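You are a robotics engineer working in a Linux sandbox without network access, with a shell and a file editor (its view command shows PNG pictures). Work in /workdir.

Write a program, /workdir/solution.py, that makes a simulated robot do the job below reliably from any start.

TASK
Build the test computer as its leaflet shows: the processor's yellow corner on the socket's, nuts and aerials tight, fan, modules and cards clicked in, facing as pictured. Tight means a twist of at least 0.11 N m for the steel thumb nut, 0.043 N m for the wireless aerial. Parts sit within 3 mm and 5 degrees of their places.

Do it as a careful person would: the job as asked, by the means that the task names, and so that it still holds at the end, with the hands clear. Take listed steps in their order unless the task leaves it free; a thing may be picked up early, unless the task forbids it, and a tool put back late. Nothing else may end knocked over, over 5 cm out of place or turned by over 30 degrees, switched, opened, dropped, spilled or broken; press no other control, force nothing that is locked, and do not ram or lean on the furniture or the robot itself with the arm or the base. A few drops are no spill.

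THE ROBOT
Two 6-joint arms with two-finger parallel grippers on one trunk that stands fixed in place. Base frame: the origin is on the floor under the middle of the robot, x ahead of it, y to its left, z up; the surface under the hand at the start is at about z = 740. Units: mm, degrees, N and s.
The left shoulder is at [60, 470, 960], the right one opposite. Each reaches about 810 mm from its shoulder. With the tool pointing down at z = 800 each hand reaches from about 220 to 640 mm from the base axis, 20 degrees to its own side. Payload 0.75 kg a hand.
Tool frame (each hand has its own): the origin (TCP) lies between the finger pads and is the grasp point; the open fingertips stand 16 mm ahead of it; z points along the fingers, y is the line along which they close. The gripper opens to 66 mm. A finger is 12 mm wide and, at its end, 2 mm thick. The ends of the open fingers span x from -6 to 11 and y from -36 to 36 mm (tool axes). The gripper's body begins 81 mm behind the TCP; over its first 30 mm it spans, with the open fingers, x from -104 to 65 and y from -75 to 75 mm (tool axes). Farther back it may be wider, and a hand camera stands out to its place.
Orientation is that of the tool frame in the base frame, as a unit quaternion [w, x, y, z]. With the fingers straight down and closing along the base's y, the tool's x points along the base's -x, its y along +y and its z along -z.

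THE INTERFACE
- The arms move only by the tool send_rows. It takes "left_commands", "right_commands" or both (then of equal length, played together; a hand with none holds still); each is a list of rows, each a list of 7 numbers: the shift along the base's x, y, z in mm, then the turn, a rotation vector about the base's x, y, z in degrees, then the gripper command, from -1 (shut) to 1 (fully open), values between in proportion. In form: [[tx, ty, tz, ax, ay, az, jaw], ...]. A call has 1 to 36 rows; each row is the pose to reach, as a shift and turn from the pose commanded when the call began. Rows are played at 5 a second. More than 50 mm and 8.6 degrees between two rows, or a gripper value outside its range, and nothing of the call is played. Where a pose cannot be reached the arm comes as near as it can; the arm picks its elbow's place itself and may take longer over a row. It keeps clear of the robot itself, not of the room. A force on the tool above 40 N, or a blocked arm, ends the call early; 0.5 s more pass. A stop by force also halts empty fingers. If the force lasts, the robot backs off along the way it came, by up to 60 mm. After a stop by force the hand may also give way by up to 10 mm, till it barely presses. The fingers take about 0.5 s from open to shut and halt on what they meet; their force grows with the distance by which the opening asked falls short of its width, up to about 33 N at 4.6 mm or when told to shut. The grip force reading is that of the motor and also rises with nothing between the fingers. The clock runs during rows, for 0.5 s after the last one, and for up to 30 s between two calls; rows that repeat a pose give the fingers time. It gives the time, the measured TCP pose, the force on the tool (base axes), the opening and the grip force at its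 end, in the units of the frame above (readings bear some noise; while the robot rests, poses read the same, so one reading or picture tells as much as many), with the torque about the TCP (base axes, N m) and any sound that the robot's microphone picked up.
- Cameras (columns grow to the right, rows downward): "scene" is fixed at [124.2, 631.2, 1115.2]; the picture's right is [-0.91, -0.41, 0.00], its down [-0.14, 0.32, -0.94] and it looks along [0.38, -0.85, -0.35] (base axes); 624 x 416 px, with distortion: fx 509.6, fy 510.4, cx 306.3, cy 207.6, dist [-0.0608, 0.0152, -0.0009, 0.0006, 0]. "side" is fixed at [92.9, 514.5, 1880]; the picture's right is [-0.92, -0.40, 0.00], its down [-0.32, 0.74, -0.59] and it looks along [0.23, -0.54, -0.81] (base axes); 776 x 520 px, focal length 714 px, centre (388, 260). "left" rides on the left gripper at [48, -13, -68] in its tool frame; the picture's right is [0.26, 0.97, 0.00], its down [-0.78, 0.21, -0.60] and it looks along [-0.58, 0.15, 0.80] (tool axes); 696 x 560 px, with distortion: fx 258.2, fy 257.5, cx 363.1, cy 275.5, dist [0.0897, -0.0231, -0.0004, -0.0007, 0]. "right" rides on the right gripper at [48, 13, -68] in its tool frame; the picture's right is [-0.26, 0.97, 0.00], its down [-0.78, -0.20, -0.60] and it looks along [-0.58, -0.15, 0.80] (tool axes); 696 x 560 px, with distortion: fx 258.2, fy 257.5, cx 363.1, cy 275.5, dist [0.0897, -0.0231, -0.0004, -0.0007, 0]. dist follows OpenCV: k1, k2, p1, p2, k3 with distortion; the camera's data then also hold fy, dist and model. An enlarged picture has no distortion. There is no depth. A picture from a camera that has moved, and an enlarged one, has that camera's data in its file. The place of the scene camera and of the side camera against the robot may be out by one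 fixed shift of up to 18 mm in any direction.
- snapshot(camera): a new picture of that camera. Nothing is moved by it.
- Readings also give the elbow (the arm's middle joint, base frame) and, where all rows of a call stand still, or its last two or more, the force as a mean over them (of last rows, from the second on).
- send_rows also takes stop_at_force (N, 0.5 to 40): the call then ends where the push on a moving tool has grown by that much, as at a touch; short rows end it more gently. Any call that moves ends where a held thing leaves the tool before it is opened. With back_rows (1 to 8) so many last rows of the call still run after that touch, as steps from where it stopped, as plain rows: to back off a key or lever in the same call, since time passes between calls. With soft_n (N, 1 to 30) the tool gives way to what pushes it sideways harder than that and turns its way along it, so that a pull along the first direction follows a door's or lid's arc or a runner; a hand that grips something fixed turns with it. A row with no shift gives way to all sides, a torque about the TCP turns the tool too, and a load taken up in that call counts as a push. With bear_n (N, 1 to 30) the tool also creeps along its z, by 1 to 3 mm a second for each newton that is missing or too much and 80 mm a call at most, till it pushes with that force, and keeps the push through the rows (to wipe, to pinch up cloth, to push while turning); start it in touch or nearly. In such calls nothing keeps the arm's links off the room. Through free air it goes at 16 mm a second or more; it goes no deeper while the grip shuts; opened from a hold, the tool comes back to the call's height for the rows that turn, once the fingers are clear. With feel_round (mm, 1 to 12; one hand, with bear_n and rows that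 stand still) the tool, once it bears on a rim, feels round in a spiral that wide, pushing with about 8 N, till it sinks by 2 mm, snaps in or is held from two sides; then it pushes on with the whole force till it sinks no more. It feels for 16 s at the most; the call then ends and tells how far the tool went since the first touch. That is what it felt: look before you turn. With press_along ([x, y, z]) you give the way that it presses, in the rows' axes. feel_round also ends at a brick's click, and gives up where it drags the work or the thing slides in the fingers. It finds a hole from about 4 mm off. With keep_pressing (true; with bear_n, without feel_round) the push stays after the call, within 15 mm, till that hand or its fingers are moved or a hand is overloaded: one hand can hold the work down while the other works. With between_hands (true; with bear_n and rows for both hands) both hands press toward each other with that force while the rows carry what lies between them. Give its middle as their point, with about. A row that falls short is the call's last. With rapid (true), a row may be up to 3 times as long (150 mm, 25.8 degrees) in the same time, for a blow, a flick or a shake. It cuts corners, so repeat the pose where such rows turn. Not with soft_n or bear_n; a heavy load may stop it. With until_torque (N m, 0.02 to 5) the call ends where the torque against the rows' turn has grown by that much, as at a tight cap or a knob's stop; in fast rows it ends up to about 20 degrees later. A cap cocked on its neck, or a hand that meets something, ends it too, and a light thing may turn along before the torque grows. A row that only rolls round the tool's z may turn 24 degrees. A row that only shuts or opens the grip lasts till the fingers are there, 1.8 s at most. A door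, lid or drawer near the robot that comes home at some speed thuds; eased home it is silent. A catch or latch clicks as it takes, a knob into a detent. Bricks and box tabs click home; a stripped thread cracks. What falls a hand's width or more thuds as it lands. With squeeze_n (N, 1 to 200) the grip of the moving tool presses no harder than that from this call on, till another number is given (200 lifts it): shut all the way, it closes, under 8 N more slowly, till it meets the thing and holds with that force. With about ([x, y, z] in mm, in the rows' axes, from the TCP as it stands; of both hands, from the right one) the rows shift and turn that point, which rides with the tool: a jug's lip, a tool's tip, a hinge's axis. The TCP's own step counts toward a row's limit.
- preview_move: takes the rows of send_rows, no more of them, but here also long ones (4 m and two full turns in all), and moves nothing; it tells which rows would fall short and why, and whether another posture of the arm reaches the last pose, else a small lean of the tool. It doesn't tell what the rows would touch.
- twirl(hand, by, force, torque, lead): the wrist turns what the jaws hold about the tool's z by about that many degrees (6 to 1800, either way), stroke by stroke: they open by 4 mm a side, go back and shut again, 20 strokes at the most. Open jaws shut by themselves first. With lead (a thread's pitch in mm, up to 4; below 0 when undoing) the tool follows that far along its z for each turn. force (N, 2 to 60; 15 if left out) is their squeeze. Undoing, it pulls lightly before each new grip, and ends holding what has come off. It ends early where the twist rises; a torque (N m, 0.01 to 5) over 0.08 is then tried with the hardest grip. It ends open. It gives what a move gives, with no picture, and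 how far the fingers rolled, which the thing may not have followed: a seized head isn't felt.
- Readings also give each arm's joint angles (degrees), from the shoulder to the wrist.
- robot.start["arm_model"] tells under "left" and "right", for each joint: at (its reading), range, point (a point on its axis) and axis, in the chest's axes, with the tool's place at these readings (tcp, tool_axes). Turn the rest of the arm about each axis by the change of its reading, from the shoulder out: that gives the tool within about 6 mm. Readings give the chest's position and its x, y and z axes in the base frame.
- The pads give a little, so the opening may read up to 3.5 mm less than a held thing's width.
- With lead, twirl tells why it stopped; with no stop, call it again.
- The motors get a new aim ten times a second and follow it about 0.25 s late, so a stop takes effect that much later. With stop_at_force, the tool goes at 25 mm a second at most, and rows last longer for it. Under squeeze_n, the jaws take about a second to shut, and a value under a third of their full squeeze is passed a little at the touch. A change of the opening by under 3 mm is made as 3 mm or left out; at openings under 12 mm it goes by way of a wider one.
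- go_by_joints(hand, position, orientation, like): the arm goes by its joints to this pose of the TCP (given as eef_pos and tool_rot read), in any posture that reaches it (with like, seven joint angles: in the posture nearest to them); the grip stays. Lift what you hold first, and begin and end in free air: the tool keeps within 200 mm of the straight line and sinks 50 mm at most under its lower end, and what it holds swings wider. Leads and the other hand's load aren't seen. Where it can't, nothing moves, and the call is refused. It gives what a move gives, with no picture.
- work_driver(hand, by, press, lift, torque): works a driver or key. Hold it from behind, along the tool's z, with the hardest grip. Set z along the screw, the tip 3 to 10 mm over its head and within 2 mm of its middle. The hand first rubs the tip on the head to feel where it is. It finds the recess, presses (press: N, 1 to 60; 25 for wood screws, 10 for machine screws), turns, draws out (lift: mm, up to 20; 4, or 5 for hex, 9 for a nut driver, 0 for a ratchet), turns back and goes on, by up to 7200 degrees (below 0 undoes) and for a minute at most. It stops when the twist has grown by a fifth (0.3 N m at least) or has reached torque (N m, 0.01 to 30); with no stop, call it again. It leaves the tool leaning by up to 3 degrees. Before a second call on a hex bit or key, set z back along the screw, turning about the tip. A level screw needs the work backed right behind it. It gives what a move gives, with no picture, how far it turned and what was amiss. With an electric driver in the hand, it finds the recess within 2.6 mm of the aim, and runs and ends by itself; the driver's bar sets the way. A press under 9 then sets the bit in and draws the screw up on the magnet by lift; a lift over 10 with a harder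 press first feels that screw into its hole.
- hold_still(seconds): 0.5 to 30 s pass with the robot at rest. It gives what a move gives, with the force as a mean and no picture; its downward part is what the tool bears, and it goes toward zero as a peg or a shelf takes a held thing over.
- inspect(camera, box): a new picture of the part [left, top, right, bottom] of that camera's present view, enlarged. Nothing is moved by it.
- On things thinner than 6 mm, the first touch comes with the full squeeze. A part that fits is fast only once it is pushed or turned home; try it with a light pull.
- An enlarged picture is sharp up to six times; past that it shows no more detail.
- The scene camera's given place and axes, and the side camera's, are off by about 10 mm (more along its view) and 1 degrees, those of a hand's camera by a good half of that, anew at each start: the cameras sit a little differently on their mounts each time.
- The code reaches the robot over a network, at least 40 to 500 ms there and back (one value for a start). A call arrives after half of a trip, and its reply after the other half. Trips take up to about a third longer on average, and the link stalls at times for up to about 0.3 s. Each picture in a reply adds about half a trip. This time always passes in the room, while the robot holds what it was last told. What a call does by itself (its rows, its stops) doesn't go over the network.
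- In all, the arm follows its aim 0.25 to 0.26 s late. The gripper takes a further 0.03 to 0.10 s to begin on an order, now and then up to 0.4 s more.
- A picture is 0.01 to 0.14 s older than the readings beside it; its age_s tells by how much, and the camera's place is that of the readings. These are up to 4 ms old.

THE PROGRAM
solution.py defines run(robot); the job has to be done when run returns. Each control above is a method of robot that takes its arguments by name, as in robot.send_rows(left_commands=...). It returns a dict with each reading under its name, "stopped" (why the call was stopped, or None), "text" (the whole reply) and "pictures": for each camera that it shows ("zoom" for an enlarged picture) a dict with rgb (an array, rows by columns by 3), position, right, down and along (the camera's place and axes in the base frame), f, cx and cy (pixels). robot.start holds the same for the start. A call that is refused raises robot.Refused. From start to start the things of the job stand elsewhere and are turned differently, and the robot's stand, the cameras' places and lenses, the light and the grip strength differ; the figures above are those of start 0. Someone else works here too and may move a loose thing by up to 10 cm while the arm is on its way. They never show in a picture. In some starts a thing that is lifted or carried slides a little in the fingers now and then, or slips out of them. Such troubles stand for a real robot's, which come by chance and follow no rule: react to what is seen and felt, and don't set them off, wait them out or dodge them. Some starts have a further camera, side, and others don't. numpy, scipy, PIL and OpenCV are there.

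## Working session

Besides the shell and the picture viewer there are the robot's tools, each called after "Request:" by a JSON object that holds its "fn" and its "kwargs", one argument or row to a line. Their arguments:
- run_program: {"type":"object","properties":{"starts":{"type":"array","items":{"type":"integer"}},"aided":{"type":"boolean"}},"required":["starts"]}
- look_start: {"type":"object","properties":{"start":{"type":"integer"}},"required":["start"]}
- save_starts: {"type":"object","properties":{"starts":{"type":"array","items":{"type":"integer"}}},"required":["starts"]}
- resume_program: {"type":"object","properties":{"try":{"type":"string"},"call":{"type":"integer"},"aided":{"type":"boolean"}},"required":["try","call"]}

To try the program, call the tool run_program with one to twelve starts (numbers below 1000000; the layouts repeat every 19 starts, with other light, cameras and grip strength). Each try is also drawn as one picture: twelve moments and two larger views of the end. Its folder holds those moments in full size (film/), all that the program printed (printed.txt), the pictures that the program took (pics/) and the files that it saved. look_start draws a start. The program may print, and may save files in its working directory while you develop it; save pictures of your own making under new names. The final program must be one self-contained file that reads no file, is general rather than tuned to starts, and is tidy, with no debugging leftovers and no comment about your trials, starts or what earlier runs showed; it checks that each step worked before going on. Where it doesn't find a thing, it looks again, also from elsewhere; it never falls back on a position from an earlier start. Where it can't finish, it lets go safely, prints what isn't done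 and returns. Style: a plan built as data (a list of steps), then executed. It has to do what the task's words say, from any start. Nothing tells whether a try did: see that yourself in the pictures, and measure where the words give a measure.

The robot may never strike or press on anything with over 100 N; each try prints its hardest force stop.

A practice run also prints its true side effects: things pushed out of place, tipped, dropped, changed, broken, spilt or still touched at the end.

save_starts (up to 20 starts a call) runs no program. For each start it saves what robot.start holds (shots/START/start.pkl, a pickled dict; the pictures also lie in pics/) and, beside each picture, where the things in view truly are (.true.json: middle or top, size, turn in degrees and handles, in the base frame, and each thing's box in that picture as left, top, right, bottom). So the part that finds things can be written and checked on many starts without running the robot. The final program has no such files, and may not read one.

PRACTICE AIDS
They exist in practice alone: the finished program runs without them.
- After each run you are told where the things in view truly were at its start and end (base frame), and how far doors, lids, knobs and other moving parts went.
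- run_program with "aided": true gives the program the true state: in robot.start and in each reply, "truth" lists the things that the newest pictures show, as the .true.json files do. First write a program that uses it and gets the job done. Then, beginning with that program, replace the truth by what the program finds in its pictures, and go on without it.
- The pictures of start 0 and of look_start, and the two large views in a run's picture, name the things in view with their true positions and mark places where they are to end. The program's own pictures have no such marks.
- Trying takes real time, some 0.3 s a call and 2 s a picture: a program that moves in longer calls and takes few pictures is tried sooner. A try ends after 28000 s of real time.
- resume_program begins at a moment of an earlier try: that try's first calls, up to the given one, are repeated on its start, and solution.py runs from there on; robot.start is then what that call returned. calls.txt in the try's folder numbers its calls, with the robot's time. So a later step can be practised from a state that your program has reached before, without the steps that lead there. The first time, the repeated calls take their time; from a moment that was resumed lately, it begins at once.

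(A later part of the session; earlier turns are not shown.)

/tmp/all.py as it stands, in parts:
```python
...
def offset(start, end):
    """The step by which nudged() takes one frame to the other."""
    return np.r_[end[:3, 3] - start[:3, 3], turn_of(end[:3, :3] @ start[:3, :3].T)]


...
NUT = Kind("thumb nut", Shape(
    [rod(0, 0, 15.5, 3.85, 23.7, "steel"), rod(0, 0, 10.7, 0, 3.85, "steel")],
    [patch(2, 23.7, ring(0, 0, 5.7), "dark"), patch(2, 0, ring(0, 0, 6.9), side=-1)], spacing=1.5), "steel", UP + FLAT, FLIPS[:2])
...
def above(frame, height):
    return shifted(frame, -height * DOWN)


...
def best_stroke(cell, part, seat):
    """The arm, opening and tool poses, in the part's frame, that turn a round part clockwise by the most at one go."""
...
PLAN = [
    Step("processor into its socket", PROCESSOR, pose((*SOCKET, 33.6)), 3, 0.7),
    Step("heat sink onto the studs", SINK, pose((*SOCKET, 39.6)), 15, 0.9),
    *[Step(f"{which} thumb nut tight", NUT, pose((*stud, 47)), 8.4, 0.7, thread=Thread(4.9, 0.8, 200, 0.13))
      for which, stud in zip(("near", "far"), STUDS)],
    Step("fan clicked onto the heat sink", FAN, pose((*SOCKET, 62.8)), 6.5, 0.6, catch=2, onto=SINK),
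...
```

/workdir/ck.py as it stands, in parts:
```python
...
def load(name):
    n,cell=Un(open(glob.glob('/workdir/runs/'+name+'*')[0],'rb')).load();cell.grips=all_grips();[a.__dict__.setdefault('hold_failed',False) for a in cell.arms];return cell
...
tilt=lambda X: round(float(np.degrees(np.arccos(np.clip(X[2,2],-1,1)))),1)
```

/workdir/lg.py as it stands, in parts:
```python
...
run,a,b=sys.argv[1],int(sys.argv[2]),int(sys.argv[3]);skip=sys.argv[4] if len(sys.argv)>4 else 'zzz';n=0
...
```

```bash
cd /workdir && grep -h '>>' runs/03*/log.txt | sed -E 's/^\[[0-9]+\] +//; s/[0-9.-]+/N/g' | sort | uniq -c | sort -rn | cut -c1-330 | head -30; cat src/g_hand.py; sed -n 1,104p src/a_geom.py
```

```text
    655 >> send_rows stops so far: N, the hardest at N N
      8 >> send_rows heard: snap
      7 >> send_rows heard: snap / stops so far: N, the hardest at N N
      6 >> send_rows stopped in row N (right hand): the torque grew by the amount asked; the commanded pose is now the measured one
      4 >> send_rows left hand out of reach, approached as far as the arm can: row N (row N: the arm would meet the robot's body; short by N mm and N degrees)
      4 >> go_by_joints stops so far: N, the hardest at N N
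      2 >> send_rows stops so far: N, the hardest at N N / stopped in row N (right hand): the held thing left the tool; the commanded pose is now the measured one
      2 >> send_rows stops so far: N, the hardest at N N / stopped in row N (right hand): the force on the tool passed its limit at N N (the readings are from after the stop); the commanded pose is now the measured one
      2 >> send_rows stopped in row N (right hand): the held thing left the tool; the commanded pose is now the measured one
      2 >> send_rows stopped in row N (left hand): the torque grew by the amount asked; the commanded pose is now the measured one
      1 >> send_rows heard: pop / stops so far: N, the hardest at N N
from f_parts import *


# ---------------------------------------------------------------- the gripper

OPEN, TIP, PAD_X = 66.0, 16.0, 3.0

# Cuts through a finger: z, then its span in x and, from the inside of its tip, in y.
FINGER = np.array([(16, -1.4, 8.4, 0, 2), (0, -7, 11.3, 1.6, 9.3), (-25, -16, 16.4, 4.2, 20.3), (-33, -19, 29, 5, 24),
                   (-46, -24, 33, 6.2, 25), (-58, -28, 32, 7, 25), (-80, -26, 27, 8, 28)], float)
FINGER_EDGES = np.array([(-1.5, -0.1, 15.8, -23.9, 6.15, -46.1), (8.35, 2.3, 15.6, 16.5, 20.2, -25.05),
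                         (2.48, 1.7, -0.5, -14.72, 6.48, -48.06), (1.5, 1.83, 0.7, 6.24, 4.23, -23.4),
                         (8.9, 0.48, 13.2, 15.6, 4.46, -22.35)]).reshape(-1, 2, 3)


def finger_cut(z):
    return [np.interp(-z, -FINGER[:, 0], FINGER[:, column]) for column in range(1, 5)]


def finger_balls():
    """Balls (middle and radius) that fill one finger."""
    balls, z = [], TIP - 1.2
    while z > -80:
        left, right, inner, outer = finger_cut(z)
        radius = (outer - inner) / 2
        count = int(np.ceil((right - left - 2 * radius) / (1.5 * radius))) + 1
        balls += [(x, inner + radius, z, 1.05 * radius) for x in np.linspace(left + radius, right - radius, count)]
        z -= 1.5 * radius
    return np.array(balls)


FINGER_BALLS = finger_balls()
BODY_BALLS = np.array([(x, y, -101, 27) for x in (-16, 11) for y in (-53, -18, 18, 53)]
                      + [(x, y, -116, 29) for x in (-58, -94) for y in (-6, 6)]
                      + [(0, 0, z, 37) for z in (-140, -172, -204)] + [(38, 0, -105, 17)], float)


def hand_balls(sign, gap):
    """Balls that fill a gripper, in its tool frame."""
    finger = FINGER_BALLS + [0, gap / 2, 0, 0]
    return np.vstack([finger, finger * [1, -1, 1, 1], BODY_BALLS, [(56, 13 * sign, -86, 22)]])


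def coarse_hand(gap):
    """A few balls that hold a gripper."""
    finger = ((3.5, 1, 12, 6), (2, 5, 2, 9), (1, 9, -13, 13), (4, 14, -34, 22), (3, 16, -60, 28))
    return np.array([(x, side * (y + gap / 2), z, radius) for x, y, z, radius in finger for side in (-1, 1)]
                    + [(-2, -38, -101, 42), (-2, 38, -101, 42), (-76, 0, -116, 46), (52, 0, -92, 36), (0, 0, -170, 50)])


class Fingers:
    """The straight edges of the open fingers, to be fitted like a shape."""
    spacing = 2

    def __init__(self, gap):
        lines = np.vstack([(FINGER_EDGES + [0, gap / 2, 0]) * [1, side, 1] for side in (-1, 1)])
        counts = (norm(lines[:, 1] - lines[:, 0], axis=1) / self.spacing).astype(int)
        self.points = np.vstack([np.linspace(*line, count) for line, count in zip(lines, counts)])
        self.along = np.repeat(unit(lines[:, 1] - lines[:, 0]), counts, 0)

    def outline(self, eye):
        return self.points, self.along, np.ones(len(self.points), bool)


def mask_fingers(view, tool, gap, margin=0.7):
    """Marks the pixels that the fingers of a gripper cover."""
    to_camera = inverse(view.camera) @ tool
    share = np.linspace(0, 1, 7)[:, None, None]
    for side in (-1, 1):
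        cuts = np.array([[(x, side * (y + gap / 2), z + margin) for x in (left - margin, right + margin)
                          for y in (inner - margin, outer + margin)] for z, left, right, inner, outer in FINGER])
        for one, other in zip(cuts, cuts[1:]):
            corners = one + share * (other - one)
            local = carry(to_camera, (corners + share[:, None] * (corners[:, [2, 3, 0, 1]] - corners)).reshape(-1, 3))
            local = local[local[:, 2] > 3]
            if len(local) > 2:
                cv2.fillConvexPoly(view.free, cv2.convexHull(view.pixels(local).astype(np.int32)), 0)
import contextlib
import copy
import itertools
import typing

import cv2
import numpy as np
from scipy.linalg import block_diag
from scipy.spatial import cKDTree
from scipy.spatial.distance import cdist
from scipy.spatial.transform import Rotation

norm = np.linalg.norm


# ---------------------------------------------------------------- geometry

def turn(vector):
    """Rotation matrix of a rotation vector in degrees."""
    return cv2.Rodrigues(np.radians(np.asarray(vector, float)))[0]


def turn_of(matrix):
    """Rotation vector in degrees of the rotation in a matrix or pose."""
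    return np.degrees(cv2.Rodrigues(np.ascontiguousarray(matrix[:3, :3]))[0].ravel())


def rx(angle):
    return turn([angle, 0, 0])


def ry(angle):
    return turn([0, angle, 0])


def rz(angle):
    return turn([0, 0, angle])


def pose(place=(0, 0, 0), rotation=None):
    result = np.eye(4)
    result[:3, 3] = place
    if rotation is not None:
        result[:3, :3] = rotation
    return result


def inverse(frame):
    return pose(-frame[:3, :3].T @ frame[:3, 3], frame[:3, :3].T)


def carry(frame, points):
    """Points given in a frame, in that frame's parent."""
    return np.asarray(points, float) @ frame[:3, :3].T + frame[:3, 3]


def shifted(frame, shift):
    return pose(frame[:3, 3] + shift, frame[:3, :3])


def nudged(frame, step):
    """The frame shifted by step[:3] and turned by step[3:] about its own origin, in its parent's axes."""
    return pose(frame[:3, 3] + step[:3], turn(step[3:]) @ frame[:3, :3])


def offset(start, end):
    """The step by which nudged() takes one frame to the other."""
    return np.r_[end[:3, 3] - start[:3, 3], turn_of(end[:3, :3] @ start[:3, :3].T)]


def apart(one, other):
    """Distance and angle between two frames."""
    step = offset(one, other)
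    return norm(step[:3]), norm(step[3:])


def unit(vectors):
    vectors = np.asarray(vectors, float)
    return vectors / np.maximum(norm(vectors, axis=-1, keepdims=True), 1e-9)


def square(matrix):
    """The rotation nearest to a matrix."""
    u, _, v = np.linalg.svd(matrix)
    return u @ v


def carry_balls(frames, balls):
    """Balls given in one or many frames, in the world."""
    middles = balls[:, :3] @ np.swapaxes(frames[..., :3, :3], -1, -2) + frames[..., None, :3, 3]
    return np.concatenate([middles, np.broadcast_to(balls[:, 3:], (*middles.shape[:-1], 1))], -1)


def between(start, end, count):
    """Poses evenly along the straight way from one pose to another, the last included."""
    step = offset(start, end)
    return [nudged(start, step * share) for share in np.arange(1, count + 1) / count]


def facing(direction, roll=0):
    """Orientation of a tool that points in a direction, its camera toward the robot's back and then rolled."""
    tip = np.cross([0, 0, -1.0], direction)
    angle = np.degrees(np.arctan2(norm(tip), -direction[2]))
    return turn(unit(tip) * angle) @ rz(roll) @ ry(180)
```

```bash
cd /workdir && cat ck.py; cat lg.py; cat tplan.py; cat truths.py; nproc; free -g | head -2
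```

```text
"offline: from ck import *; cell=load('021_start9/ck_0146')"
import subprocess,os,sys,glob,re,types
_code='\n'.join(re.sub(r'^from [a-z]_\w+ import \*\n+','',open(f).read(),flags=re.M) for f in sorted(glob.glob('/workdir/src/[a-z]_*.py')))
open('/tmp/all.py','w').write(_code);exec(compile(_code,'/tmp/all.py','exec'))
exec(open('/workdir/hooks.py').read().split("def wrap(")[0])
def load(name):
    n,cell=Un(open(glob.glob('/workdir/runs/'+name+'*')[0],'rb')).load();cell.grips=all_grips();[a.__dict__.setdefault('hold_failed',False) for a in cell.arms];return cell
def nearest(cell,balls,skip=()):
    out=[]
    for t in cell.things:
        if t.frame is not None and t not in skip:
            d=depth_in(t.shape.solids,carry(inverse(t.frame),balls[:,:3])).min(1)-balls[:,3];out.append((round(d.min(),1),t.name,balls[d.argmin()].round()))
    return sorted(out,key=lambda o:o[0])[:3]
def unpack(d,cell):
    if d is None: return None
    v=View(d['picture'],d['camera']);v.free=np.unpackbits(d['free'])[:v.free.size].reshape(v.free.shape).astype(np.float32);v.doubt=d['doubt'];v.mat=d['mat'];v.picture=d['picture']
    v.arm=[a for a in cell.arms if a.side==d['side']][0];v.close=unpack(d['close'],cell);return v
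def views_of(f,cell):
    d=pickle.load(open(glob.glob('/workdir/runs/'+f+'*.pkl')[0],'rb'));return [unpack(v,cell) for v in d['views']],d
KIND={k.name:k for k in KINDS}
def show(rows,size=(440,352)):
    Image.fromarray(np.vstack([np.hstack([overlay(v,[(sh,X)],size) for v in vs]) for vs,sh,X in rows])).save('/tmp/a.png')
tilt=lambda X: round(float(np.degrees(np.arccos(np.clip(X[2,2],-1,1)))),1)
"lg.py RUN first last [skip-regex] : compact log"
import sys,re
run,a,b=sys.argv[1],int(sys.argv[2]),int(sys.argv[3]);skip=sys.argv[4] if len(sys.argv)>4 else 'zzz';n=0
for l in open(f'/workdir/runs/{run}/log.txt'):
    m=re.match(r'\[(\d+)\]',l);n=int(m[1]) if m else n
    if a<=n<=b and 'stops so far' not in l and not re.search(skip,l):
        l=re.sub(r'-?\d+\.\d\d(?=[ \]])',lambda m:m[0] if abs(float(m[0]))<1 and l[:m.start()].count('[')==l[:m.start()].count(']') else f'{float(m[0]):.1f}',l.rstrip())
        for x,y in (('measure','m'),('doubt','d'),('change','ch'),('memory stick','RAM'),('thumb nut','nut'),(' module',''),(' card',''),('send_rows ',''),('; the commanded pose is now the measured one','')): l=l.replace(x,y)
        print(re.sub(r'\[ ','[',re.sub(' +',' ',l)).replace('-0.0','0').replace('0.0 ','0 ')[:170])
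from offline import *
from o_plan import *
import offline
for k in set(KINDS): print(k.name,k.stands,end='; ')
print()
for s in map(int,sys.argv[1:]):
    c=fake(s);c.things+=[Thing('deck',DECK,c.arms[0].base),Thing('leaflet',Shape([box(47,0,100,426,-10,300)],spacing=30),pose((290,10,0))@pose((-96.4,0,5.2),ry(30)))]
    parts=[Thing(KINDS[i].name,KINDS[i].shape,X,KINDS[i]) for i,q,X in pickle.load(open(f'data/coarse{s}.pkl','rb'))];c.things+=parts
    for k,X in GOALS:
        p=[p for p in parts if p.kind is k and not p.fitted][0];t0=time.time();T=Transfer(c,p,X,True);T.links=None
        try: a,g,act,tg=T.solve();msg=f'{a.side} {act}'
        except Setback as e: msg=str(e)
        print(s,f'{k.name:14s}',f'{time.time()-t0:4.1f}s',msg,f'{(T.start+T.end).min():.1f}' if not T.links else f'{T.links[0]:.1f} '+' '.join('LR'[l[0]]+':'+l[2] for l in T.links[1]))
        p.frame=X if k is not NUT else shifted(X,[0,0,-11]);p.fitted=True
import json,glob,sys
def things(s):
    out=[]
    for f in glob.glob(f'/workdir/shots/{s}/pics/*.true.json'):
        for t in json.load(open(f))['things']:
            t=dict(t); t.pop('box',None)
            if t not in out: out.append(t)
    return out
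if __name__=='__main__':
    import collections
    by=collections.defaultdict(list)
    for s in range(19):
        for t in things(s): by[t['name']].append((s,t))
    for n,l in by.items():
        print('==',n,set(tuple(t['size']) for s,t in l), set(k for s,t in l for k in t))
        print('; '.join(f"{s}:{int(t['centre'][0])},{int(t['centre'][1])},{int(t['centre'][2])} y{int(t['yaw'])} t{t['tilt']}" for s,t in l))
2
               total        used        free      shared  buff/cache   available
Mem:               3           0           3           0           0           3
```

```bash
cd /workdir && grep -n 'STEP\|!!' runs/037_start0/log.txt | cut -c1-150; ./py lg.py 037_start0 640 1010 'find|coarse' | head -150
```

```text
4:[71] STEP 0 processor into its socket sim 165s
49:!! processor into its socket: the processor does not go in
67:!! processor into its socket: the left arm was stopped in row 15 (right hand): the held thing left the tool; the commanded pose is now the measured
68:!! processor into its socket: the processor has slipped from the right hand
80:!! processor into its socket: the right arm was stopped in row 5 (right hand): the held thing left the tool; the commanded pose is now the measured
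81:!! processor into its socket: the processor has slipped from the right hand
82:[314] STEP 1 heat sink onto the studs sim 554s
101:[362] STEP 2 near thumb nut tight sim 627s
105:!! near thumb nut tight: the thumb nut is not where it was
137:[491] STEP 3 far thumb nut tight sim 900s
168:!! far thumb nut tight: there is no room to turn the thumb nut
169:!! far thumb nut tight: there is no room to turn the thumb nut
170:!! far thumb nut tight: there is no room to turn the thumb nut
171:!! far thumb nut tight: there is no room to turn the thumb nut
172:!! far thumb nut tight: there is no room to turn the thumb nut
173:[599] STEP 4 fan clicked onto the heat sink sim 1081s
195:[656] STEP 5 left memory stick clicked in sim 1168s
236:!! left memory stick clicked in: the right arm was stopped in row 4 (right hand): the force on the tool passed its limit at 46 N (the readings are
410:!! left memory stick clicked in: the memory stick does not go in
475:[936] STEP 6 right memory stick clicked in sim 1606s
524:[981] STEP 7 orange module clicked in sim 1675s
606:[1058] STEP 8 yellow module clicked in sim 1766s
625:!! yellow module clicked in: the right arm was stopped in row 6 (right hand): the held thing left the tool; the commanded pose is now the measured
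626:!! yellow module clicked in: the yellow module has slipped from the right hand
752:!! yellow module clicked in: the yellow module does not go in
904:[1339] STEP 9 graphics card clicked in sim 2214s
970:[1401] STEP 10 sound card clicked in sim 2330s
994:!! sound card clicked in: the right arm was stopped in row 30 (right hand): the held thing left the tool; the commanded pose is now the measured o
995:!! sound card clicked in: the sound card has slipped from the right hand
1100:!! sound card clicked in: the sound card does not sit in its place
1160:[1607] STEP 11 far aerial tight sim 2686s
1200:!! far aerial tight: no free way for the right arm
1204:!! far aerial tight: no free way for the right arm
1208:!! far aerial tight: no free way for the right arm
1212:!! far aerial tight: no free way for the right arm
1216:!! far aerial tight: no free way for the right arm
1221:[1662] STEP 12 near aerial tight sim 2776s
1290:!! near aerial tight: no free way for the right arm
1294:!! near aerial tight: no free way for the right arm
1298:!! near aerial tight: no free way for the right arm
1302:!! near aerial tight: no free way for the right arm
1306:!! near aerial tight: no free way for the right arm
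[640] press 3 0N [0.4 -0.2 5.6]
[641] press 3 0N [-0.2 -0.7 2. ]
[645] m fan sup 0.83 gap 51.1 ch [-0.4 -0.1 0.1 0.1 0 0.1] d [0.15, 0.1]
[646] press 4 4N [-0.5 -0.4 0.7]
[647] press 4 8N [-1.1 -0.4 0.1]
[648] press 4 12N [-1.7 -0.5 -0.2]
[649] >> heard: snap
[649] press 4 16N [-1.9 -0.8 -1.2]
[650] press 4 10N [-1.7 0.7 -0.3]
[656] seat fan 0.83 [-0.8 0.4 -0.1 0.1 0 -0.5]
[656] STEP 5 left RAM clicked in sim 1168s
[662] plan RAM right set in 0.0s 0.8
[669] land 4 calls [0.8 -0.1 -1.1 -0.2 -0.3 0]
[671] shut right gap 5.8 force 32.9
[671] take RAM right tilt 20 open 27 sup 0.64 refit [1.1 -0.3 -0.4 -0.9 0.3 0.0] gap 5.8/7.0 miss [0.7 -0.3 -1.1 -0.2 -0.3 0]
[673] m RAM sup 0.76 gap 5.8 ch [-0.5 0.1 0.8 0.9 0.3 0.3] d [0.1]
[673] plan RAM right set in 0.0s 0.4
[673] set_in right tilt 19.400000000000006
[680] m RAM sup 0.61 gap 5.8 ch [0.7 -0.4 -0.3 -0.8 -0.2 -0.2] d [0.1, 0.7]
[683] land 3 calls [0.6 -0.4 -0.7 0.1 -0.2 0.1]
[684] press 3 0N [1.3 -0.1 5.1]
[687] m RAM sup 0.64 gap 5.8 ch [0.7 0.5 0 -2.4 -0.1 -0.7 ] d [0.1, 0.7]
[688] press 4 4N [1.3 -1.5 5.7]
[689] press 4 8N [0. -1.9 5.4]
[690] press 4 12N [-0.9 -2. 4.7]
[691] press 4 16N [-1.6 -2.1 3.6]
[692] press 4 20N [-1.5 -2. 3.1]
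[693] press 4 24N [-1.8 -2.3 2.7]
[694] press 4 28N [-2.3 -2.3 2.4]
[695] press 4 32N [-2.9 -2.2 1.6]
[696] press 4 36N [-10.4 -1. -9.9]
[697] press 4 22N [-7.3 -1.2 -9.5]
[701] m RAM sup 0.56 gap 5.8 ch [10.3 -0.2 -10.1 2.0 0.3 1.0] d [0.1, 0.7]
[704] m RAM sup 0.55 gap 5.8 ch [1.0 0 -0.5 -0.1 0 0.1] d [0.1, 0.7]
[712] land 8 calls [0.5 -0.7 1.2 0.2 0 -0.2]
[713] press 3 0N [1.2 1.1 7.5]
[714] press 3 0N [0.8 0.6 5.6]
[715] press 3 0N [0.8 0.6 5.6]
[716] press 3 2N [1.6 -0.8 5.1]
[719] m RAM sup 0.59 gap 5.8 ch [-0.9 0.6 0.3 -2.0 0.2 -0.7] d [0.1, 0.7]
[720] press 4 4N [0.5 -1.7 4.7]
[721] press 4 8N [-1.6 -1.9 4.7]
[722] press 4 12N [-2.5 -2.1 3.8]
[723] press 4 16N [-2.9 -2. 2.4]
[724] press 4 20N [-2.8 -1.9 2.1]
[725] press 4 24N [-3. -2. 1.7]
[726] press 4 28N [-3.2 -2.1 1.3]
[728] stopped the right arm was stopped in row 4 (right hand): the force on the tool passed its limit at 46 N (the readings are from after the stop); the commanded pose i
!! left RAM clicked in: the right arm was stopped in row 4 (right hand): the force on the tool passed its limit at 46 N (the readings are from after the stop); the comman
[728] plan RAM right hand over 0.7s 13.4 R:hand over L:hand over R:set in
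[736] m RAM sup 0.67 gap 5.8 ch [-1.4 -0.2 0.4 2.7 2.7 0.3] d [0.1, 0.1]
[739] m RAM sup 0.66 gap 5.8 ch [-0.8 0 0.8 -0.1 -0.1 -0.2] d [0.1, 0.1]
[753] land 12 calls [-0.1 -0.9 -1. -0.2 -0.1 0.5]
[755] shut left gap 5.8 force 32.5
[755] take RAM left tilt 53 open 17 sup 0.73 refit [-2.2 -0.2 -2.0 3.7 0.3 0.5] gap 5.8/7.0 miss [-0.3 -0.9 -0.6 -0.2 -0.2 0.4]
[759] m RAM sup 0.66 gap 5.8 ch [0 0.3 -0.4 -0.7 0.2 0] d [0.1]
[759] plan RAM left hand over 0.4s 6.7 L:hand over R:set in
[766] m RAM sup 0.65 gap 5.8 ch [-0.1 -0.4 0 0.3 0.1 -0.1] d [0.15, 0.1]
[772] land 4 calls [0.7 0.4 0.2 0.1 0.2 -0.4]
[774] shut right gap 5.8 force 33.4
[774] take RAM right tilt 56 open 17 sup 0.65 refit [1.0 0.1 0.1 -0.2 -0.1 0.7] gap 5.8/7.0 miss [0.5 0.5 -0.1 0.1 -0.3 -0.1]
[777] m RAM sup 0.70 gap 5.8 ch [-0.3 0.2 0.2 0.4 0.7 0] d [0.1]
[777] plan RAM right set in 0.0s 0.3
[777] set_in right tilt 19.19999999999999
[785] m RAM sup 0.62 gap 5.8 ch [0.2 -0.5 1.4 0.1 -4.2 0.5] d [0.1, 0.7]
[788] m RAM sup 0.61 gap 5.8 ch [0 0 -0.1 0. 0. 0] d [0.1, 0.7]
[795] land 7 calls [-0.1 -0.7 -1.0 -0.3 -0.1 0]
[796] press 3 0N [1.5 -1.2 5.4]
[797] press 3 0N [1.5 -1.1 5.3]
[798] press 3 2N [0.8 -0.4 4.2]
[801] m RAM sup 0.69 gap 5.8 ch [0.8 0.2 -0.1 -1.2 0.7 -0.4] d [0.1, 0.7]
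[802] press 4 4N [1.1 -1.3 5.2]
[803] press 4 8N [-0.6 -1.5 4.9]
[804] press 4 12N [-2.3 -1.7 3.8]
[805] press 4 16N [-2.6 -1.9 3.3]
[806] press 4 20N [-3.1 -2.2 2.9]
[807] press 4 24N [-3.6 -2.4 1.3]
[808] press 4 14N [-0.6 -0.8 2.4]
[812] m RAM sup 0.59 gap 5.8 ch [0.8 -0.2 -1.5 0.7 1.1 0.3] d [0.1, 0.7]
[819] land 7 calls [0.3 -0.2 0.9 -0.1 0.3 0.1 ]
[820] press 3 0N [0.9 -0.4 6.5]
[821] press 3 0N [0.6 -0.4 5.7]
[822] press 3 0N [0.6 -0.4 5.6]
[823] press 3 2N [0.2 -0.6 4.7]
[826] m RAM sup 0.67 gap 5.8 ch [0.2 0.3 0.3 -1.2 0.2 -0.4] d [0.1, 0.7]
[827] press 4 4N [-0.2 -1.1 4.7]
[828] press 4 8N [-2.1 -1.4 4. ]
[829] press 4 12N [-2. -1.8 2.6]
[830] press 4 16N [-2. -1.9 2.3]
[831] press 4 20N [-2.5 -2. 1.6]
[832] press 4 24N [-3.4 -2.4 0.6]
[833] press 4 14N [-1. -1. 1.7]
[837] m RAM sup 0.57 gap 5.8 ch [0.5 -0.2 -1.6 1.3 -2.1 0.5] d [0.1, 0.7]
[840] land 3 calls [-0.2 0.1 -0.8 -0.2 -0.1 0.1]
[841] press 3 0N [0.7 -0.4 6. ]
[842] press 3 0N [0.7 -0.5 5.7]
[843] press 3 2N [-0. -0.4 4.7]
[846] m RAM sup 0.66 gap 5.8 ch [0.4 0.3 0.3 -1.6 0.2 -0.5] d [0.1, 0.7]
[847] press 4 4N [-0.9 -1.7 4.6]
[848] press 4 8N [-2.3 -2. 3.8]
[849] press 4 12N [-2.2 -2.3 2.6]
[850] press 4 16N [-2.3 -2.2 2.3]
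[851] press 4 20N [-3. -2.1 0.9]
[852] press 4 24N [-3.6 -2.4 0. ]
[853] press 4 14N [-1.2 -1.2 1.4]
[857] m RAM sup 0.58 gap 5.8 ch [0.6 -0.3 -2.2 1.7 -1.3 0.2] d [0.1, 0.7]
[864] land 7 calls [-0.1 0.1 -0.5 -0.1 0.1 -0.1]
[865] press 3 0N [0.4 -0.1 6. ]
[866] press 3 0N [0.4 -0.1 5.9]
[867] press 3 2N [0. -0.2 5. ]
[870] m RAM sup 0.64 gap 5.8 ch [0.1 0.2 0.4 -1.3 -0.2 -0.2] d [0.1, 0.7]
[871] press 4 4N [-0.6 -1.3 4.3]
[872] press 4 8N [-1.3 -1.6 3.6]
[873] press 4 12N [-2.1 -1.9 2.7]
[874] press 4 16N [-2.3 -2.1 2.1]
[875] press 4 20N [-3.4 -2.2 -1.1]
[876] press 4 12N [-1.5 -0.9 -0.2]
!! left RAM clicked in: the RAM does not go in
[877] plan RAM right hand over 0.5s 8.7 R:hand over L:set in
[883] m RAM sup 0.68 gap 5.8 ch [0.3 0.1 -0.3 1.3 1.8 0.1] d [0.1, np.float64(0.9899494936611665)]
[892] land 8 calls [-0.9 0.6 -0.7 -0.1 0.1 0]
[894] shut left gap 5.8 force 32.7
[894] take RAM left tilt 46 open 17 sup 0.69 refit [0.5 0.6 2.1 2.0 0.9 -0.2] gap 5.8/7.0 miss [-0.8 0.4 -0.5 -0.3 0 -0.1]
[897] m RAM sup 0.69 gap 5.8 ch [0.1 0.1 -1.1 -0.1 0.1 -0.1] d [0.1]
[897] plan RAM left set in 0.0s 1.2
[897] set_in left tilt 49.900000000000006
[902] board slid [-3.3 -1.8 0 -0.1 0 0.4 ]
[904] m RAM sup 0.58 gap 5.8 ch [1.5 -0.8 -0.4 -0.2 -0.5 -0.4] d [0.1, 0.1]
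[907] m RAM sup 0.58 gap 5.8 ch [0.3 0.2 -0.2 -0.1 0.1 0] d [0.1, 0.1]
[919] land 12 calls [0.6 0.3 0.7 0. -0.1 -0.1]
[920] press 3 0N [1.4 -2. 8.9]
[921] press 3 2N [0.6 -0.9 5.9]
[922] press 3 0N [1.2 -1. 5.7]
[923] press 3 2N [1.2 -0.5 5.4]
[926] m RAM sup 0.55 gap 5.8 ch [-0.8 -0.1 0.8 -0. 0.3 -0.1] d [0.1, 0.1]
[927] press 4 4N [0.8 -0.1 3.6]
[928] press 4 8N [-1.4 0.5 0.2]
[929] press 4 12N [-1.8 0.8 -2.4]
[930] press 4 7N [-0.3 -0.7 -2. ]
[936] seat RAM 0.58 [-0.4 1.1 -0.1 2.7 -0.2 0.2]
[936] STEP 6 right RAM clicked in sim 1606s
[942] plan RAM right set in 0.0s 0.1
[950] land 4 calls [1.0 0 -0.1 0 -0.1 0]
[952] shut right gap 5.8 force 33.3
[952] take RAM right tilt 5 open 27 sup 0.68 refit [0.3 0.1 -0.3 -0.6 -0.1 0.1] gap 5.8/7.0 miss [1.2 -2.2 0.2 -0.3 -0.3 0.1]
[954] m RAM sup 0.78 gap 5.8 ch [-0.3 0. 0.6 1. 0.3 0.2] d [0.1]
[954] plan RAM right set in 0.0s 0.0
[954] set_in right tilt 1.0999999999999943
[959] m RAM sup 0.68 gap 5.8 ch [-0.2 0.2 -1.0 0.1 -0.2 0] d [0.1, 0.1]
[966] land 7 calls [-0.3 0.1 0 0.1 -0.2 0.2]
```

```bash
cd /workdir && cat offline.py | head -40; ls data | tr '\n' ' '; echo; ls runs/*/ck_*stock* | tr '\n' ' '; ls runs/037_start0 | grep -v ck_ ; cat runs/037_start0/printed.txt | tail -5 | cut -c1-400; ./py truths.py | cut -c1-700
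```

```text
from mparts import *
from m_grips import *
import time,types
def mb(s): return [t for t in truths.things(s%19) if 'mainboard' in t['name']][0]['centre'][:2]
def fake(s):
    st=pickle.load(open(f'/workdir/shots/{s%19}/start.pkl','rb'));c=Cell(types.SimpleNamespace(start=st))
    for a in c.arms: a.rough_base=pose((-mb(s)[0],-mb(s)[1],-740));a.read=a.aim=a.rest
    c.things=[Thing('mainboard',MAINBOARD,np.eye(4)),Thing('tray',TRAY,np.eye(4))];c.grips=GR
    return c
t0=time.time();GR=all_grips()
def slot(k): x,y,a,b=SLOTS[k];return pose((x,y,SLOT_TOP-TAB),rz(0 if a>b else -90))
GOALS=[(PROCESSOR,pose((*SOCKET,33.6))),(SINK,pose((*SOCKET,39.6))),(NUT,pose((*STUDS[0],54))),(NUT,pose((*STUDS[1],54))),(FAN,pose((*SOCKET,62.8))),(MEMORY,slot('right memory')),(MEMORY,slot('left memory')),(ORANGE,slot('orange')),(YELLOW,slot('yellow')),(GRAPHICS,slot('graphics')),(SOUND,slot('sound')),(AERIAL,pose((*POSTS[0],48))),(AERIAL,pose((*POSTS[1],48)))]
if __name__=='__main__':
    print(time.time()-t0,{k.name:len(g.frames) for k,g in GR.items()})
    print(' '*14,*[f'{k.name[:7]:7s}' for k,_ in GOALS]);done=set()
    for s in range(19):
        if tuple(mb(s)) in done: continue
        done.add(tuple(mb(s)));c=fake(s);out=[]
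        for k,X in GOALS:
            p=Thing(k.name,k.shape,None,k);o=[]
            for a in c.arms:
                co,T,g=hold_costs(c,a,p,X,20);ok=np.isfinite(co)&GR[k].pushes
                o.append(f'{np.degrees(np.arccos(-T[ok,2,2].min())):3.0f}' if ok.any() else '  -')
            out.append('/'.join(o));p.frame=X if k is not NUT else shifted(X,[0,0,-11]);c.things.append(p)
        print(f'{s:2d}',f'{str([int(v) for v in mb(s)]):11s}',*out)
board0.pkl boardpar.pkl coarse23.pkl coarse24.pkl coarse26.pkl coarse34.pkl colours.pkl feat.pkl feat0.pkl feat9.pkl featB.pkl featS.pkl fing0.pkl fing9.pkl finglines.pkl fitted.pkl fric327.pkl fric348.pkl hand0.pkl hand1.pkl hand9.pkl loc.pkl partpar.pkl parts0.pkl parts2.pkl ramp.pkl ts0.pkl ts1.pkl ts2.pkl 
runs/020_start0/ck_0060_stock.pkl runs/020_start9/ck_0060_stock.pkl runs/033_start0/ck_0078_stock.pkl runs/033_start9/ck_0062_stock.pkl runs/037_start0/ck_0071_stock.pkl runs/037_start3/ck_0062_stock.pkl calls.txt
dbg
film
film.png
log.txt
moves.txt
pics
printed.txt
solution.py
!! [1737] near aerial tight: no free way for the right arm
!! [1739] near aerial tight: no free way for the right arm
!! [1741] near aerial tight: no free way for the right arm
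!! [1743] near aerial tight: no free way for the right arm
stock 124 0:FAILED 1:51 2:212 3:FAILED 4:61 5:396 6:64 7:92 8:405 9:102 10:252 11:FAILED 12:FAILED calls 1747 sim 2922
== processor {(40.0, 40.0, 6.0)} {'centre', 'size', 'yaw', 'tilt', 'foot_top_z', 'name'}
0:320,80,765 y-90 t0; 1:370,130,765 y-90 t0; 2:320,180,765 y-90 t0; 3:370,180,765 y-90 t0; 4:320,180,765 y-90 t0; 5:320,130,765 y-90 t0; 6:370,280,765 y-90 t0; 7:370,130,765 y-90 t0; 8:370,180,765 y-90 t0; 9:320,280,765 y-90 t0; 10:370,230,765 y-90 t0; 11:370,130,765 y-90 t0; 12:370,230,765 y-90 t0; 13:420,130,765 y-90 t0; 14:370,130,765 y-90 t0; 15:320,180,765 y-90 t0; 16:370,230,765 y-90 t0; 17:320,180,765 y-90 t0; 18:320,280,765 y-90 t0
== copper heat sink {(54.0, 140.0, 30.0)} {'centre', 'size', 'yaw', 'tilt', 'foot_top_z', 'name'}
0:299,169,767 y-71 t0; 1:359,307,763 y160 t7; 2:325,349,764 y-145 t8; 3:378,296,767 y-100 t0; 4:426,359,761 y73 t13; 5:377,319,755 y-86 t0; 6:453,460,763 y-179 t7; 7:365,247,767 y-90 t0; 8:463,358,763 y-45 t8; 9:419,459,763 y-14 t7; 10:391,423,761 y128 t7; 11:515,130,767 y-93 t0; 12:383,417,763 y-17 t6; 13:423,282,766 y155 t10; 14:318,249,766 y-18 t20; 15:365,275,767 y-90 t0; 16:368,408,755 y89 t0; 17:426,363,755 y90 t0; 18:335,412,767 y37 t0
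== steel thumb nut {(16.0, 16.0, 24.0)} {'centre', 'size', 'yaw', 'tilt', 'foot_top_z', 'name'}
0:542,106,759 y-170 t90; 0:590,-116,748 y-131 t90; 1:330,-96,759 y-52 t90; 1:408,298,747 y55 t90; 2:432,344,748 y146 t90; 2:412,166,759 y53 t90; 3:509,355,748 y-167 t90; 3:641,239,748 y75 t90; 4:238,145,747 y-95 t90; 4:564,230,759 y84 t90; 5:324,187,759 y100 t90; 5:292,-12,759 y-26 t90; 6:655,160,748 y-45 t90; 6:380,454,748 y30 t90; 7:637,60,747 y91 t90; 7:314,101,752 y-180 t45; 8:344,320,759 y-43 t90; 8:348,128,759 y18 t90; 9:258,341,747 y-152 t90; 9:606,294,748 y167 t90; 10:503,244,759 y-89 t90; 10:647,181,748 y171 t90; 11:587,288,748 y-154 t90; 11:309,199,748 y-167 t90; 12:307,172,748 y-39 t90; 12:516,261,760 y82 t90; 13:623,170,760 y177 t90; 13:652,333,748 y85 t90; 14:402,266,760 y67 t90
== cooler fan {(52.0, 52.0, 15.0)} {'centre', 'size', 'yaw', 'tilt', 'foot_top_z', 'name'}
0:400,80,759 y-90 t0; 1:598,161,759 y136 t0; 2:510,378,747 y-84 t0; 3:450,180,759 y-90 t0; 4:400,180,759 y-90 t0; 5:574,154,759 y98 t0; 6:509,274,759 y41 t0; 7:304,-90,754 y-176 t15; 8:599,184,759 y-45 t0; 9:558,489,747 y-113 t0; 10:379,312,759 y106 t0; 11:502,306,754 y28 t11; 12:609,413,747 y-150 t0; 13:354,6,755 y-100 t14; 14:462,161,759 y-84 t0; 15:542,370,747 y-72 t0; 16:311,88,755 y3 t18; 17:389,253,759 y132 t0; 18:514,276,759 y170 t0
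== red memory stick {(7.0, 133.0, 36.0)} {'centre', 'size', 'yaw', 'tilt', 'foot_top_z', 'name'}
0:495,-305,773 y-90 t0; 0:495,-350,773 y-90 t0; 1:545,-255,773 y-90 t0; 1:545,-300,773 y-90 t0; 2:495,-205,773 y-90 t0; 2:495,-250,773 y-90 t0; 3:545,-205,773 y-90 t0; 3:545,-250,773 y-90 t0; 4:495,-205,773 y-90 t0; 4:495,-232,761 y90 t108; 5:495,-255,773 y-90 t0; 5:495,-282,762 y90 t103; 6:545,-105,773 y-90 t0; 6:545,-150,773 y-90 t0; 7:545,-255,773 y-90 t0; 7:545,-300,773 y-90 t0; 8:545,-205,773 y-90 t0; 8:546,-250,773 y-90 t0; 9:495,-105,773 y-90 t0; 9:495,-150,773 y-90 t0; 10:545,-155,773 y-90 t0; 10:545,-200,773 y-90 t0; 11:545,-255,773 y-90 t0; 11:545,-300,773 y-90 t0; 12:545,-155,773 y-90 t0; 12:545,-200,773 y-90 t0; 13:595,-255,773 y-90 t0; 13:595,-300,773 y-90 t0; 14:545,-255,773 y-
== yellow power module {(14.0, 54.0, 40.0)} {'centre', 'size', 'yaw', 'tilt', 'foot_top_z', 'name'}
0:528,-475,756 y-90 t70; 1:661,-339,747 y-136 t90; 2:616,-271,747 y-95 t90; 3:613,-376,756 y-90 t86; 4:541,-377,756 y-90 t89; 5:552,-400,760 y-90 t93; 6:566,-297,747 y65 t90; 7:667,-346,747 y-11 t90; 8:683,-283,747 y-36 t90; 9:596,-202,747 y-1 t90; 10:306,-254,754 y-180 t86; 11:307,-362,754 y-180 t80; 12:687,-241,747 y-80 t90; 13:387,-386,759 y-174 t90; 14:676,-338,747 y54 t90; 15:581,-360,757 y0 t99; 16:633,-302,756 y-6 t120; 17:590,-305,754 y0 t70; 18:302,-250,759 y-157 t90
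== orange drive module {(9.0, 28.0, 46.0)} {'centre', 'size', 'yaw', 'tilt', 'foot_top_z', 'name'}
0:450,-415,778 y-90 t0; 1:500,-365,778 y-90 t0; 2:450,-315,778 y-90 t0; 3:500,-315,778 y-90 t0; 4:450,-315,778 y-90 t0; 5:450,-365,778 y-90 t0; 6:500,-215,778 y-90 t0; 7:500,-365,778 y-90 t0; 8:500,-315,778 y-90 t0; 9:450,-215,778 y-90 t0; 10:500,-265,778 y-90 t0; 11:500,-365,778 y-90 t0; 12:500,-265,778 y-90 t0; 13:550,-365,778 y-90 t0; 14:500,-365,778 y-90 t0; 15:486,-290,756 y178 t90; 16:500,-265,778 y-90 t0; 17:450,-315,778 y-90 t0; 18:450,-215,778 y-90 t0
== graphics card {(150.0, 18.0, 64.0)} {'centre', 'size', 'yaw', 'tilt', 'foot_top_z', 'name'}
0:334,-472,760 y162 t78; 1:425,-322,787 y-90 t0; 2:385,-296,770 y-84 t103; 3:425,-272,787 y-90 t0; 4:569,-261,770 y-166 t70; 5:620,-310,765 y-11 t90; 6:365,-258,761 y134 t90; 7:425,-322,787 y-90 t0; 8:456,-292,778 y91 t41; 9:563,-297,755 y-165 t77; 10:425,-222,787 y-90 t0; 11:662,-328,778 y-7 t10; 12:322,-222,761 y92 t90; 13:475,-322,787 y-90 t0; 14:425,-322,787 y-90 t0; 15:402,-271,770 y-70 t90; 16:425,-222,787 y-90 t0; 17:375,-272,787 y-90 t0; 18:375,-172,787 y-90 t0
== blue sound card {(70.0, 9.0, 50.0)} {'centre', 'size', 'yaw', 'tilt', 'foot_top_z', 'name'}
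0:315,-372,780 y-90 t0; 1:365,-322,780 y-90 t0; 2:315,-272,780 y-90 t0; 3:365,-272,780 y-90 t0; 4:315,-272,780 y-90 t0; 5:315,-322,780 y-90 t0; 6:365,-172,780 y-90 t0; 7:365,-322,780 y-90 t0; 8:365,-272,780 y-90 t0; 9:315,-172,780 y-90 t0; 10:365,-222,780 y-90 t0; 11:365,-322,780 y-90 t0; 12:365,-222,780 y-90 t0; 13:415,-322,780 y-90 t0; 14:365,-322,780 y-90 t0; 15:315,-272,780 y-90 t0; 16:365,-222,780 y-90 t0; 17:315,-272,780 y-90 t0; 18:315,-172,780 y-90 t0
== wireless aerial {(14.0, 14.0, 102.0)} {'centre', 'size', 'yaw', 'tilt', 'foot_top_z', 'name'}
0:540,200,803 y-90 t0; 0:485,145,803 y-90 t0; 1:590,250,803 y-90 t0; 1:535,195,803 y-90 t0; 2:540,300,803 y-90 t0; 2:485,245,803 y-90 t0; 3:590,300,803 y-90 t0; 3:535,245,803 y-90 t0; 4:540,300,803 y-90 t0; 4:485,245,803 y-90 t0; 5:540,250,803 y-90 t0; 5:485,195,803 y-90 t0; 6:590,400,803 y-90 t0; 6:535,345,803 y-90 t0; 7:590,250,803 y-90 t0; 7:535,195,803 y-90 t0; 8:590,300,803 y-90 t0; 8:535,245,803 y-90 t0; 9:540,400,803 y-90 t0; 9:485,345,803 y-90 t0; 10:590,350,803 y-90 t0; 10:535,295,803 y-90 t0; 11:590,250,803 y-90 t0; 11:535,195,803 y-90 t0; 12:590,350,803 y-90 t0; 12:535,295,803 y-90 t0; 13:640,250,803 y-90 t0; 13:585,195,803 y-90 t0; 14:590,250,803 y-90 t0; 14:535,195,803 y-90 t0; 
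== test bench mainboard {(290.0, 240.0, 43.0)} {'centre', 'size', 'yaw', 'tilt', 'foot_top_z', 'name'}
0:440,-120,774 y-90 t0; 1:490,-70,774 y-90 t0; 2:440,-20,774 y-90 t0; 3:490,-20,774 y-90 t0; 4:440,-20,774 y-90 t0; 5:440,-70,774 y-90 t0; 6:490,80,774 y-90 t0; 7:490,-70,774 y-90 t0; 8:490,-20,774 y-90 t0; 9:440,80,774 y-90 t0; 10:490,30,774 y-90 t0; 11:490,-70,774 y-90 t0; 12:490,30,774 y-90 t0; 13:540,-70,774 y-90 t0; 14:490,-70,774 y-90 t0; 15:440,-20,774 y-90 t0; 16:490,30,774 y-90 t0; 17:440,-20,774 y-90 t0; 18:440,80,774 y-90 t0
== computer parts board {(690.0, 300.0, 22.0)} {'centre', 'size', 'yaw', 'tilt', 'foot_top_z', 'name'}
0:425,-120,751 y-90 t0; 1:475,-70,751 y-90 t0; 2:425,-20,751 y-90 t0; 3:475,-20,751 y-90 t0; 4:425,-20,751 y-90 t0; 5:425,-70,751 y-90 t0; 6:475,80,751 y-90 t0; 7:475,-70,751 y-90 t0; 8:475,-20,751 y-90 t0; 9:425,80,751 y-90 t0; 10:475,30,751 y-90 t0; 11:475,-70,751 y-90 t0; 12:475,30,751 y-90 t0; 13:525,-70,751 y-90 t0; 14:475,-70,751 y-90 t0; 15:425,-20,751 y-90 t0; 16:475,30,751 y-90 t0; 17:425,-20,751 y-90 t0; 18:425,80,751 y-90 t0
== test computer leaflet {(420.0, 193.0, 265.0)} {'centre', 'size', 'yaw', 'tilt', 'foot_top_z', 'name'}
0:751,-116,873 y-99 t0; 4:710,8,873 y-91 t0; 5:746,-70,873 y-87 t0; 14:789,-64,873 y-90 t0; 17:709,-36,873 y-85 t0; 18:743,67,873 y-85 t0Traceback (most recent call last):
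  File "/workdir/truths.py", line 15, in <module>
    print('==',n,set(tuple(t['size']) for s,t in l), set(k for s,t in l for k in t))
                 ~~~^^^^^^^^^^^^^^^^^^^^^^^^^^^^^^^
  File "/workdir/truths.py", line 15, in <genexpr>
    print('==',n,set(tuple(t['size']) for s,t in l), set(k for s,t in l for k in t))
                           ~^^^^^^^^
KeyError: 'size'
```

```bash
cd /workdir && ./py lg.py 037_start0 560 600 'press|land' ; ls runs/037_start0/ck_05* runs/037_start0/ck_1[67]*; cat > /tmp/t1.py <<'E'
from ck import *
for name in sorted(glob.glob('/workdir/runs/037_start0/ck_059*')):
    cell=load(name[14:])
    part=[t for t in cell.things if t.kind is NUT and abs(t.frame[0,3]-96)<5][0];print(name,part.frame.round(2)[:3],[offset(np.eye(4),a.local).round(2) for a in cell.arms])
    step=PLAN[3];t0=time.time()
    try: r=best_stroke(cell,part,above(step.place,-step.thread.travel));print(r[0].side,r[1:3],len(r[3]),180-tilt(r[3][0]),time.time()-t0)
    except Setback as e: print(e,time.time()-t0)
E
cp /tmp/t1.py t1.py; ./py t1.py
```

```text
[568] m nut sup 0.78 gap 14.1 ch [-1.3 -0.2 2.6 -0.7 1.7 -0.4] d [0.7, 0.7]
[573] m nut sup 0.64 gap 13.9 ch [1.7 0.2 -1.6 1.0 3.3 0.6] d [0.7, 0.1]
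[588] m nut sup 0.71 gap 13.9 ch [1.0 0 -0.7 -0.7 2.1 -0.4] d [0.7, 0.1]
[594] seat nut 0.70 [-0.7 0.3 0 1.5 1.4 0. ]
!! far nut tight: there is no room to turn the nut
!! far nut tight: there is no room to turn the nut
!! far nut tight: there is no room to turn the nut
!! far nut tight: there is no room to turn the nut
!! far nut tight: there is no room to turn the nut
[599] STEP 4 fan clicked onto the heat sink sim 1081s
runs/037_start0/ck_0545_held_thumb_nut.pkl
runs/037_start0/ck_0594_failed3.pkl
runs/037_start0/ck_0594_loose_thumb_nut.pkl
runs/037_start0/ck_1607_done10.pkl
runs/037_start0/ck_1626_held_aerial.pkl
runs/037_start0/ck_1648_loose_aerial.pkl
runs/037_start0/ck_1650_loose_aerial.pkl
runs/037_start0/ck_1652_loose_aerial.pkl
runs/037_start0/ck_1654_loose_aerial.pkl
runs/037_start0/ck_1656_loose_aerial.pkl
runs/037_start0/ck_1658_failed11.pkl
runs/037_start0/ck_1708_held_aerial.pkl
runs/037_start0/ck_1733_loose_aerial.pkl
runs/037_start0/ck_1735_loose_aerial.pkl
runs/037_start0/ck_1737_loose_aerial.pkl
runs/037_start0/ck_1739_loose_aerial.pkl
runs/037_start0/ck_1741_loose_aerial.pkl
runs/037_start0/ck_1743_failed12.pkl
/workdir/runs/037_start0/ck_0594_failed3.pkl [[-0.97  0.26  0.   96.  ]
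 [-0.26 -0.97 -0.   37.  ]
 [-0.    0.    1.   47.  ]] [array([ 0.56,  0.7 , -0.06,  0.08,  0.03,  0.23]), array([ 0.66,  0.53, -0.11,  0.01, -0.06,  0.23])]
there is no room to turn the thumb nut 0.04671120643615723
/workdir/runs/037_start0/ck_0594_loose_thumb_nut.pkl [[-0.97  0.26  0.   96.  ]
 [-0.26 -0.97 -0.   37.  ]
 [-0.    0.    1.   47.  ]] [array([ 0.56,  0.7 , -0.06,  0.08,  0.03,  0.23]), array([ 0.66,  0.53, -0.11,  0.01, -0.06,  0.23])]
there is no room to turn the thumb nut 0.04619026184082031
```

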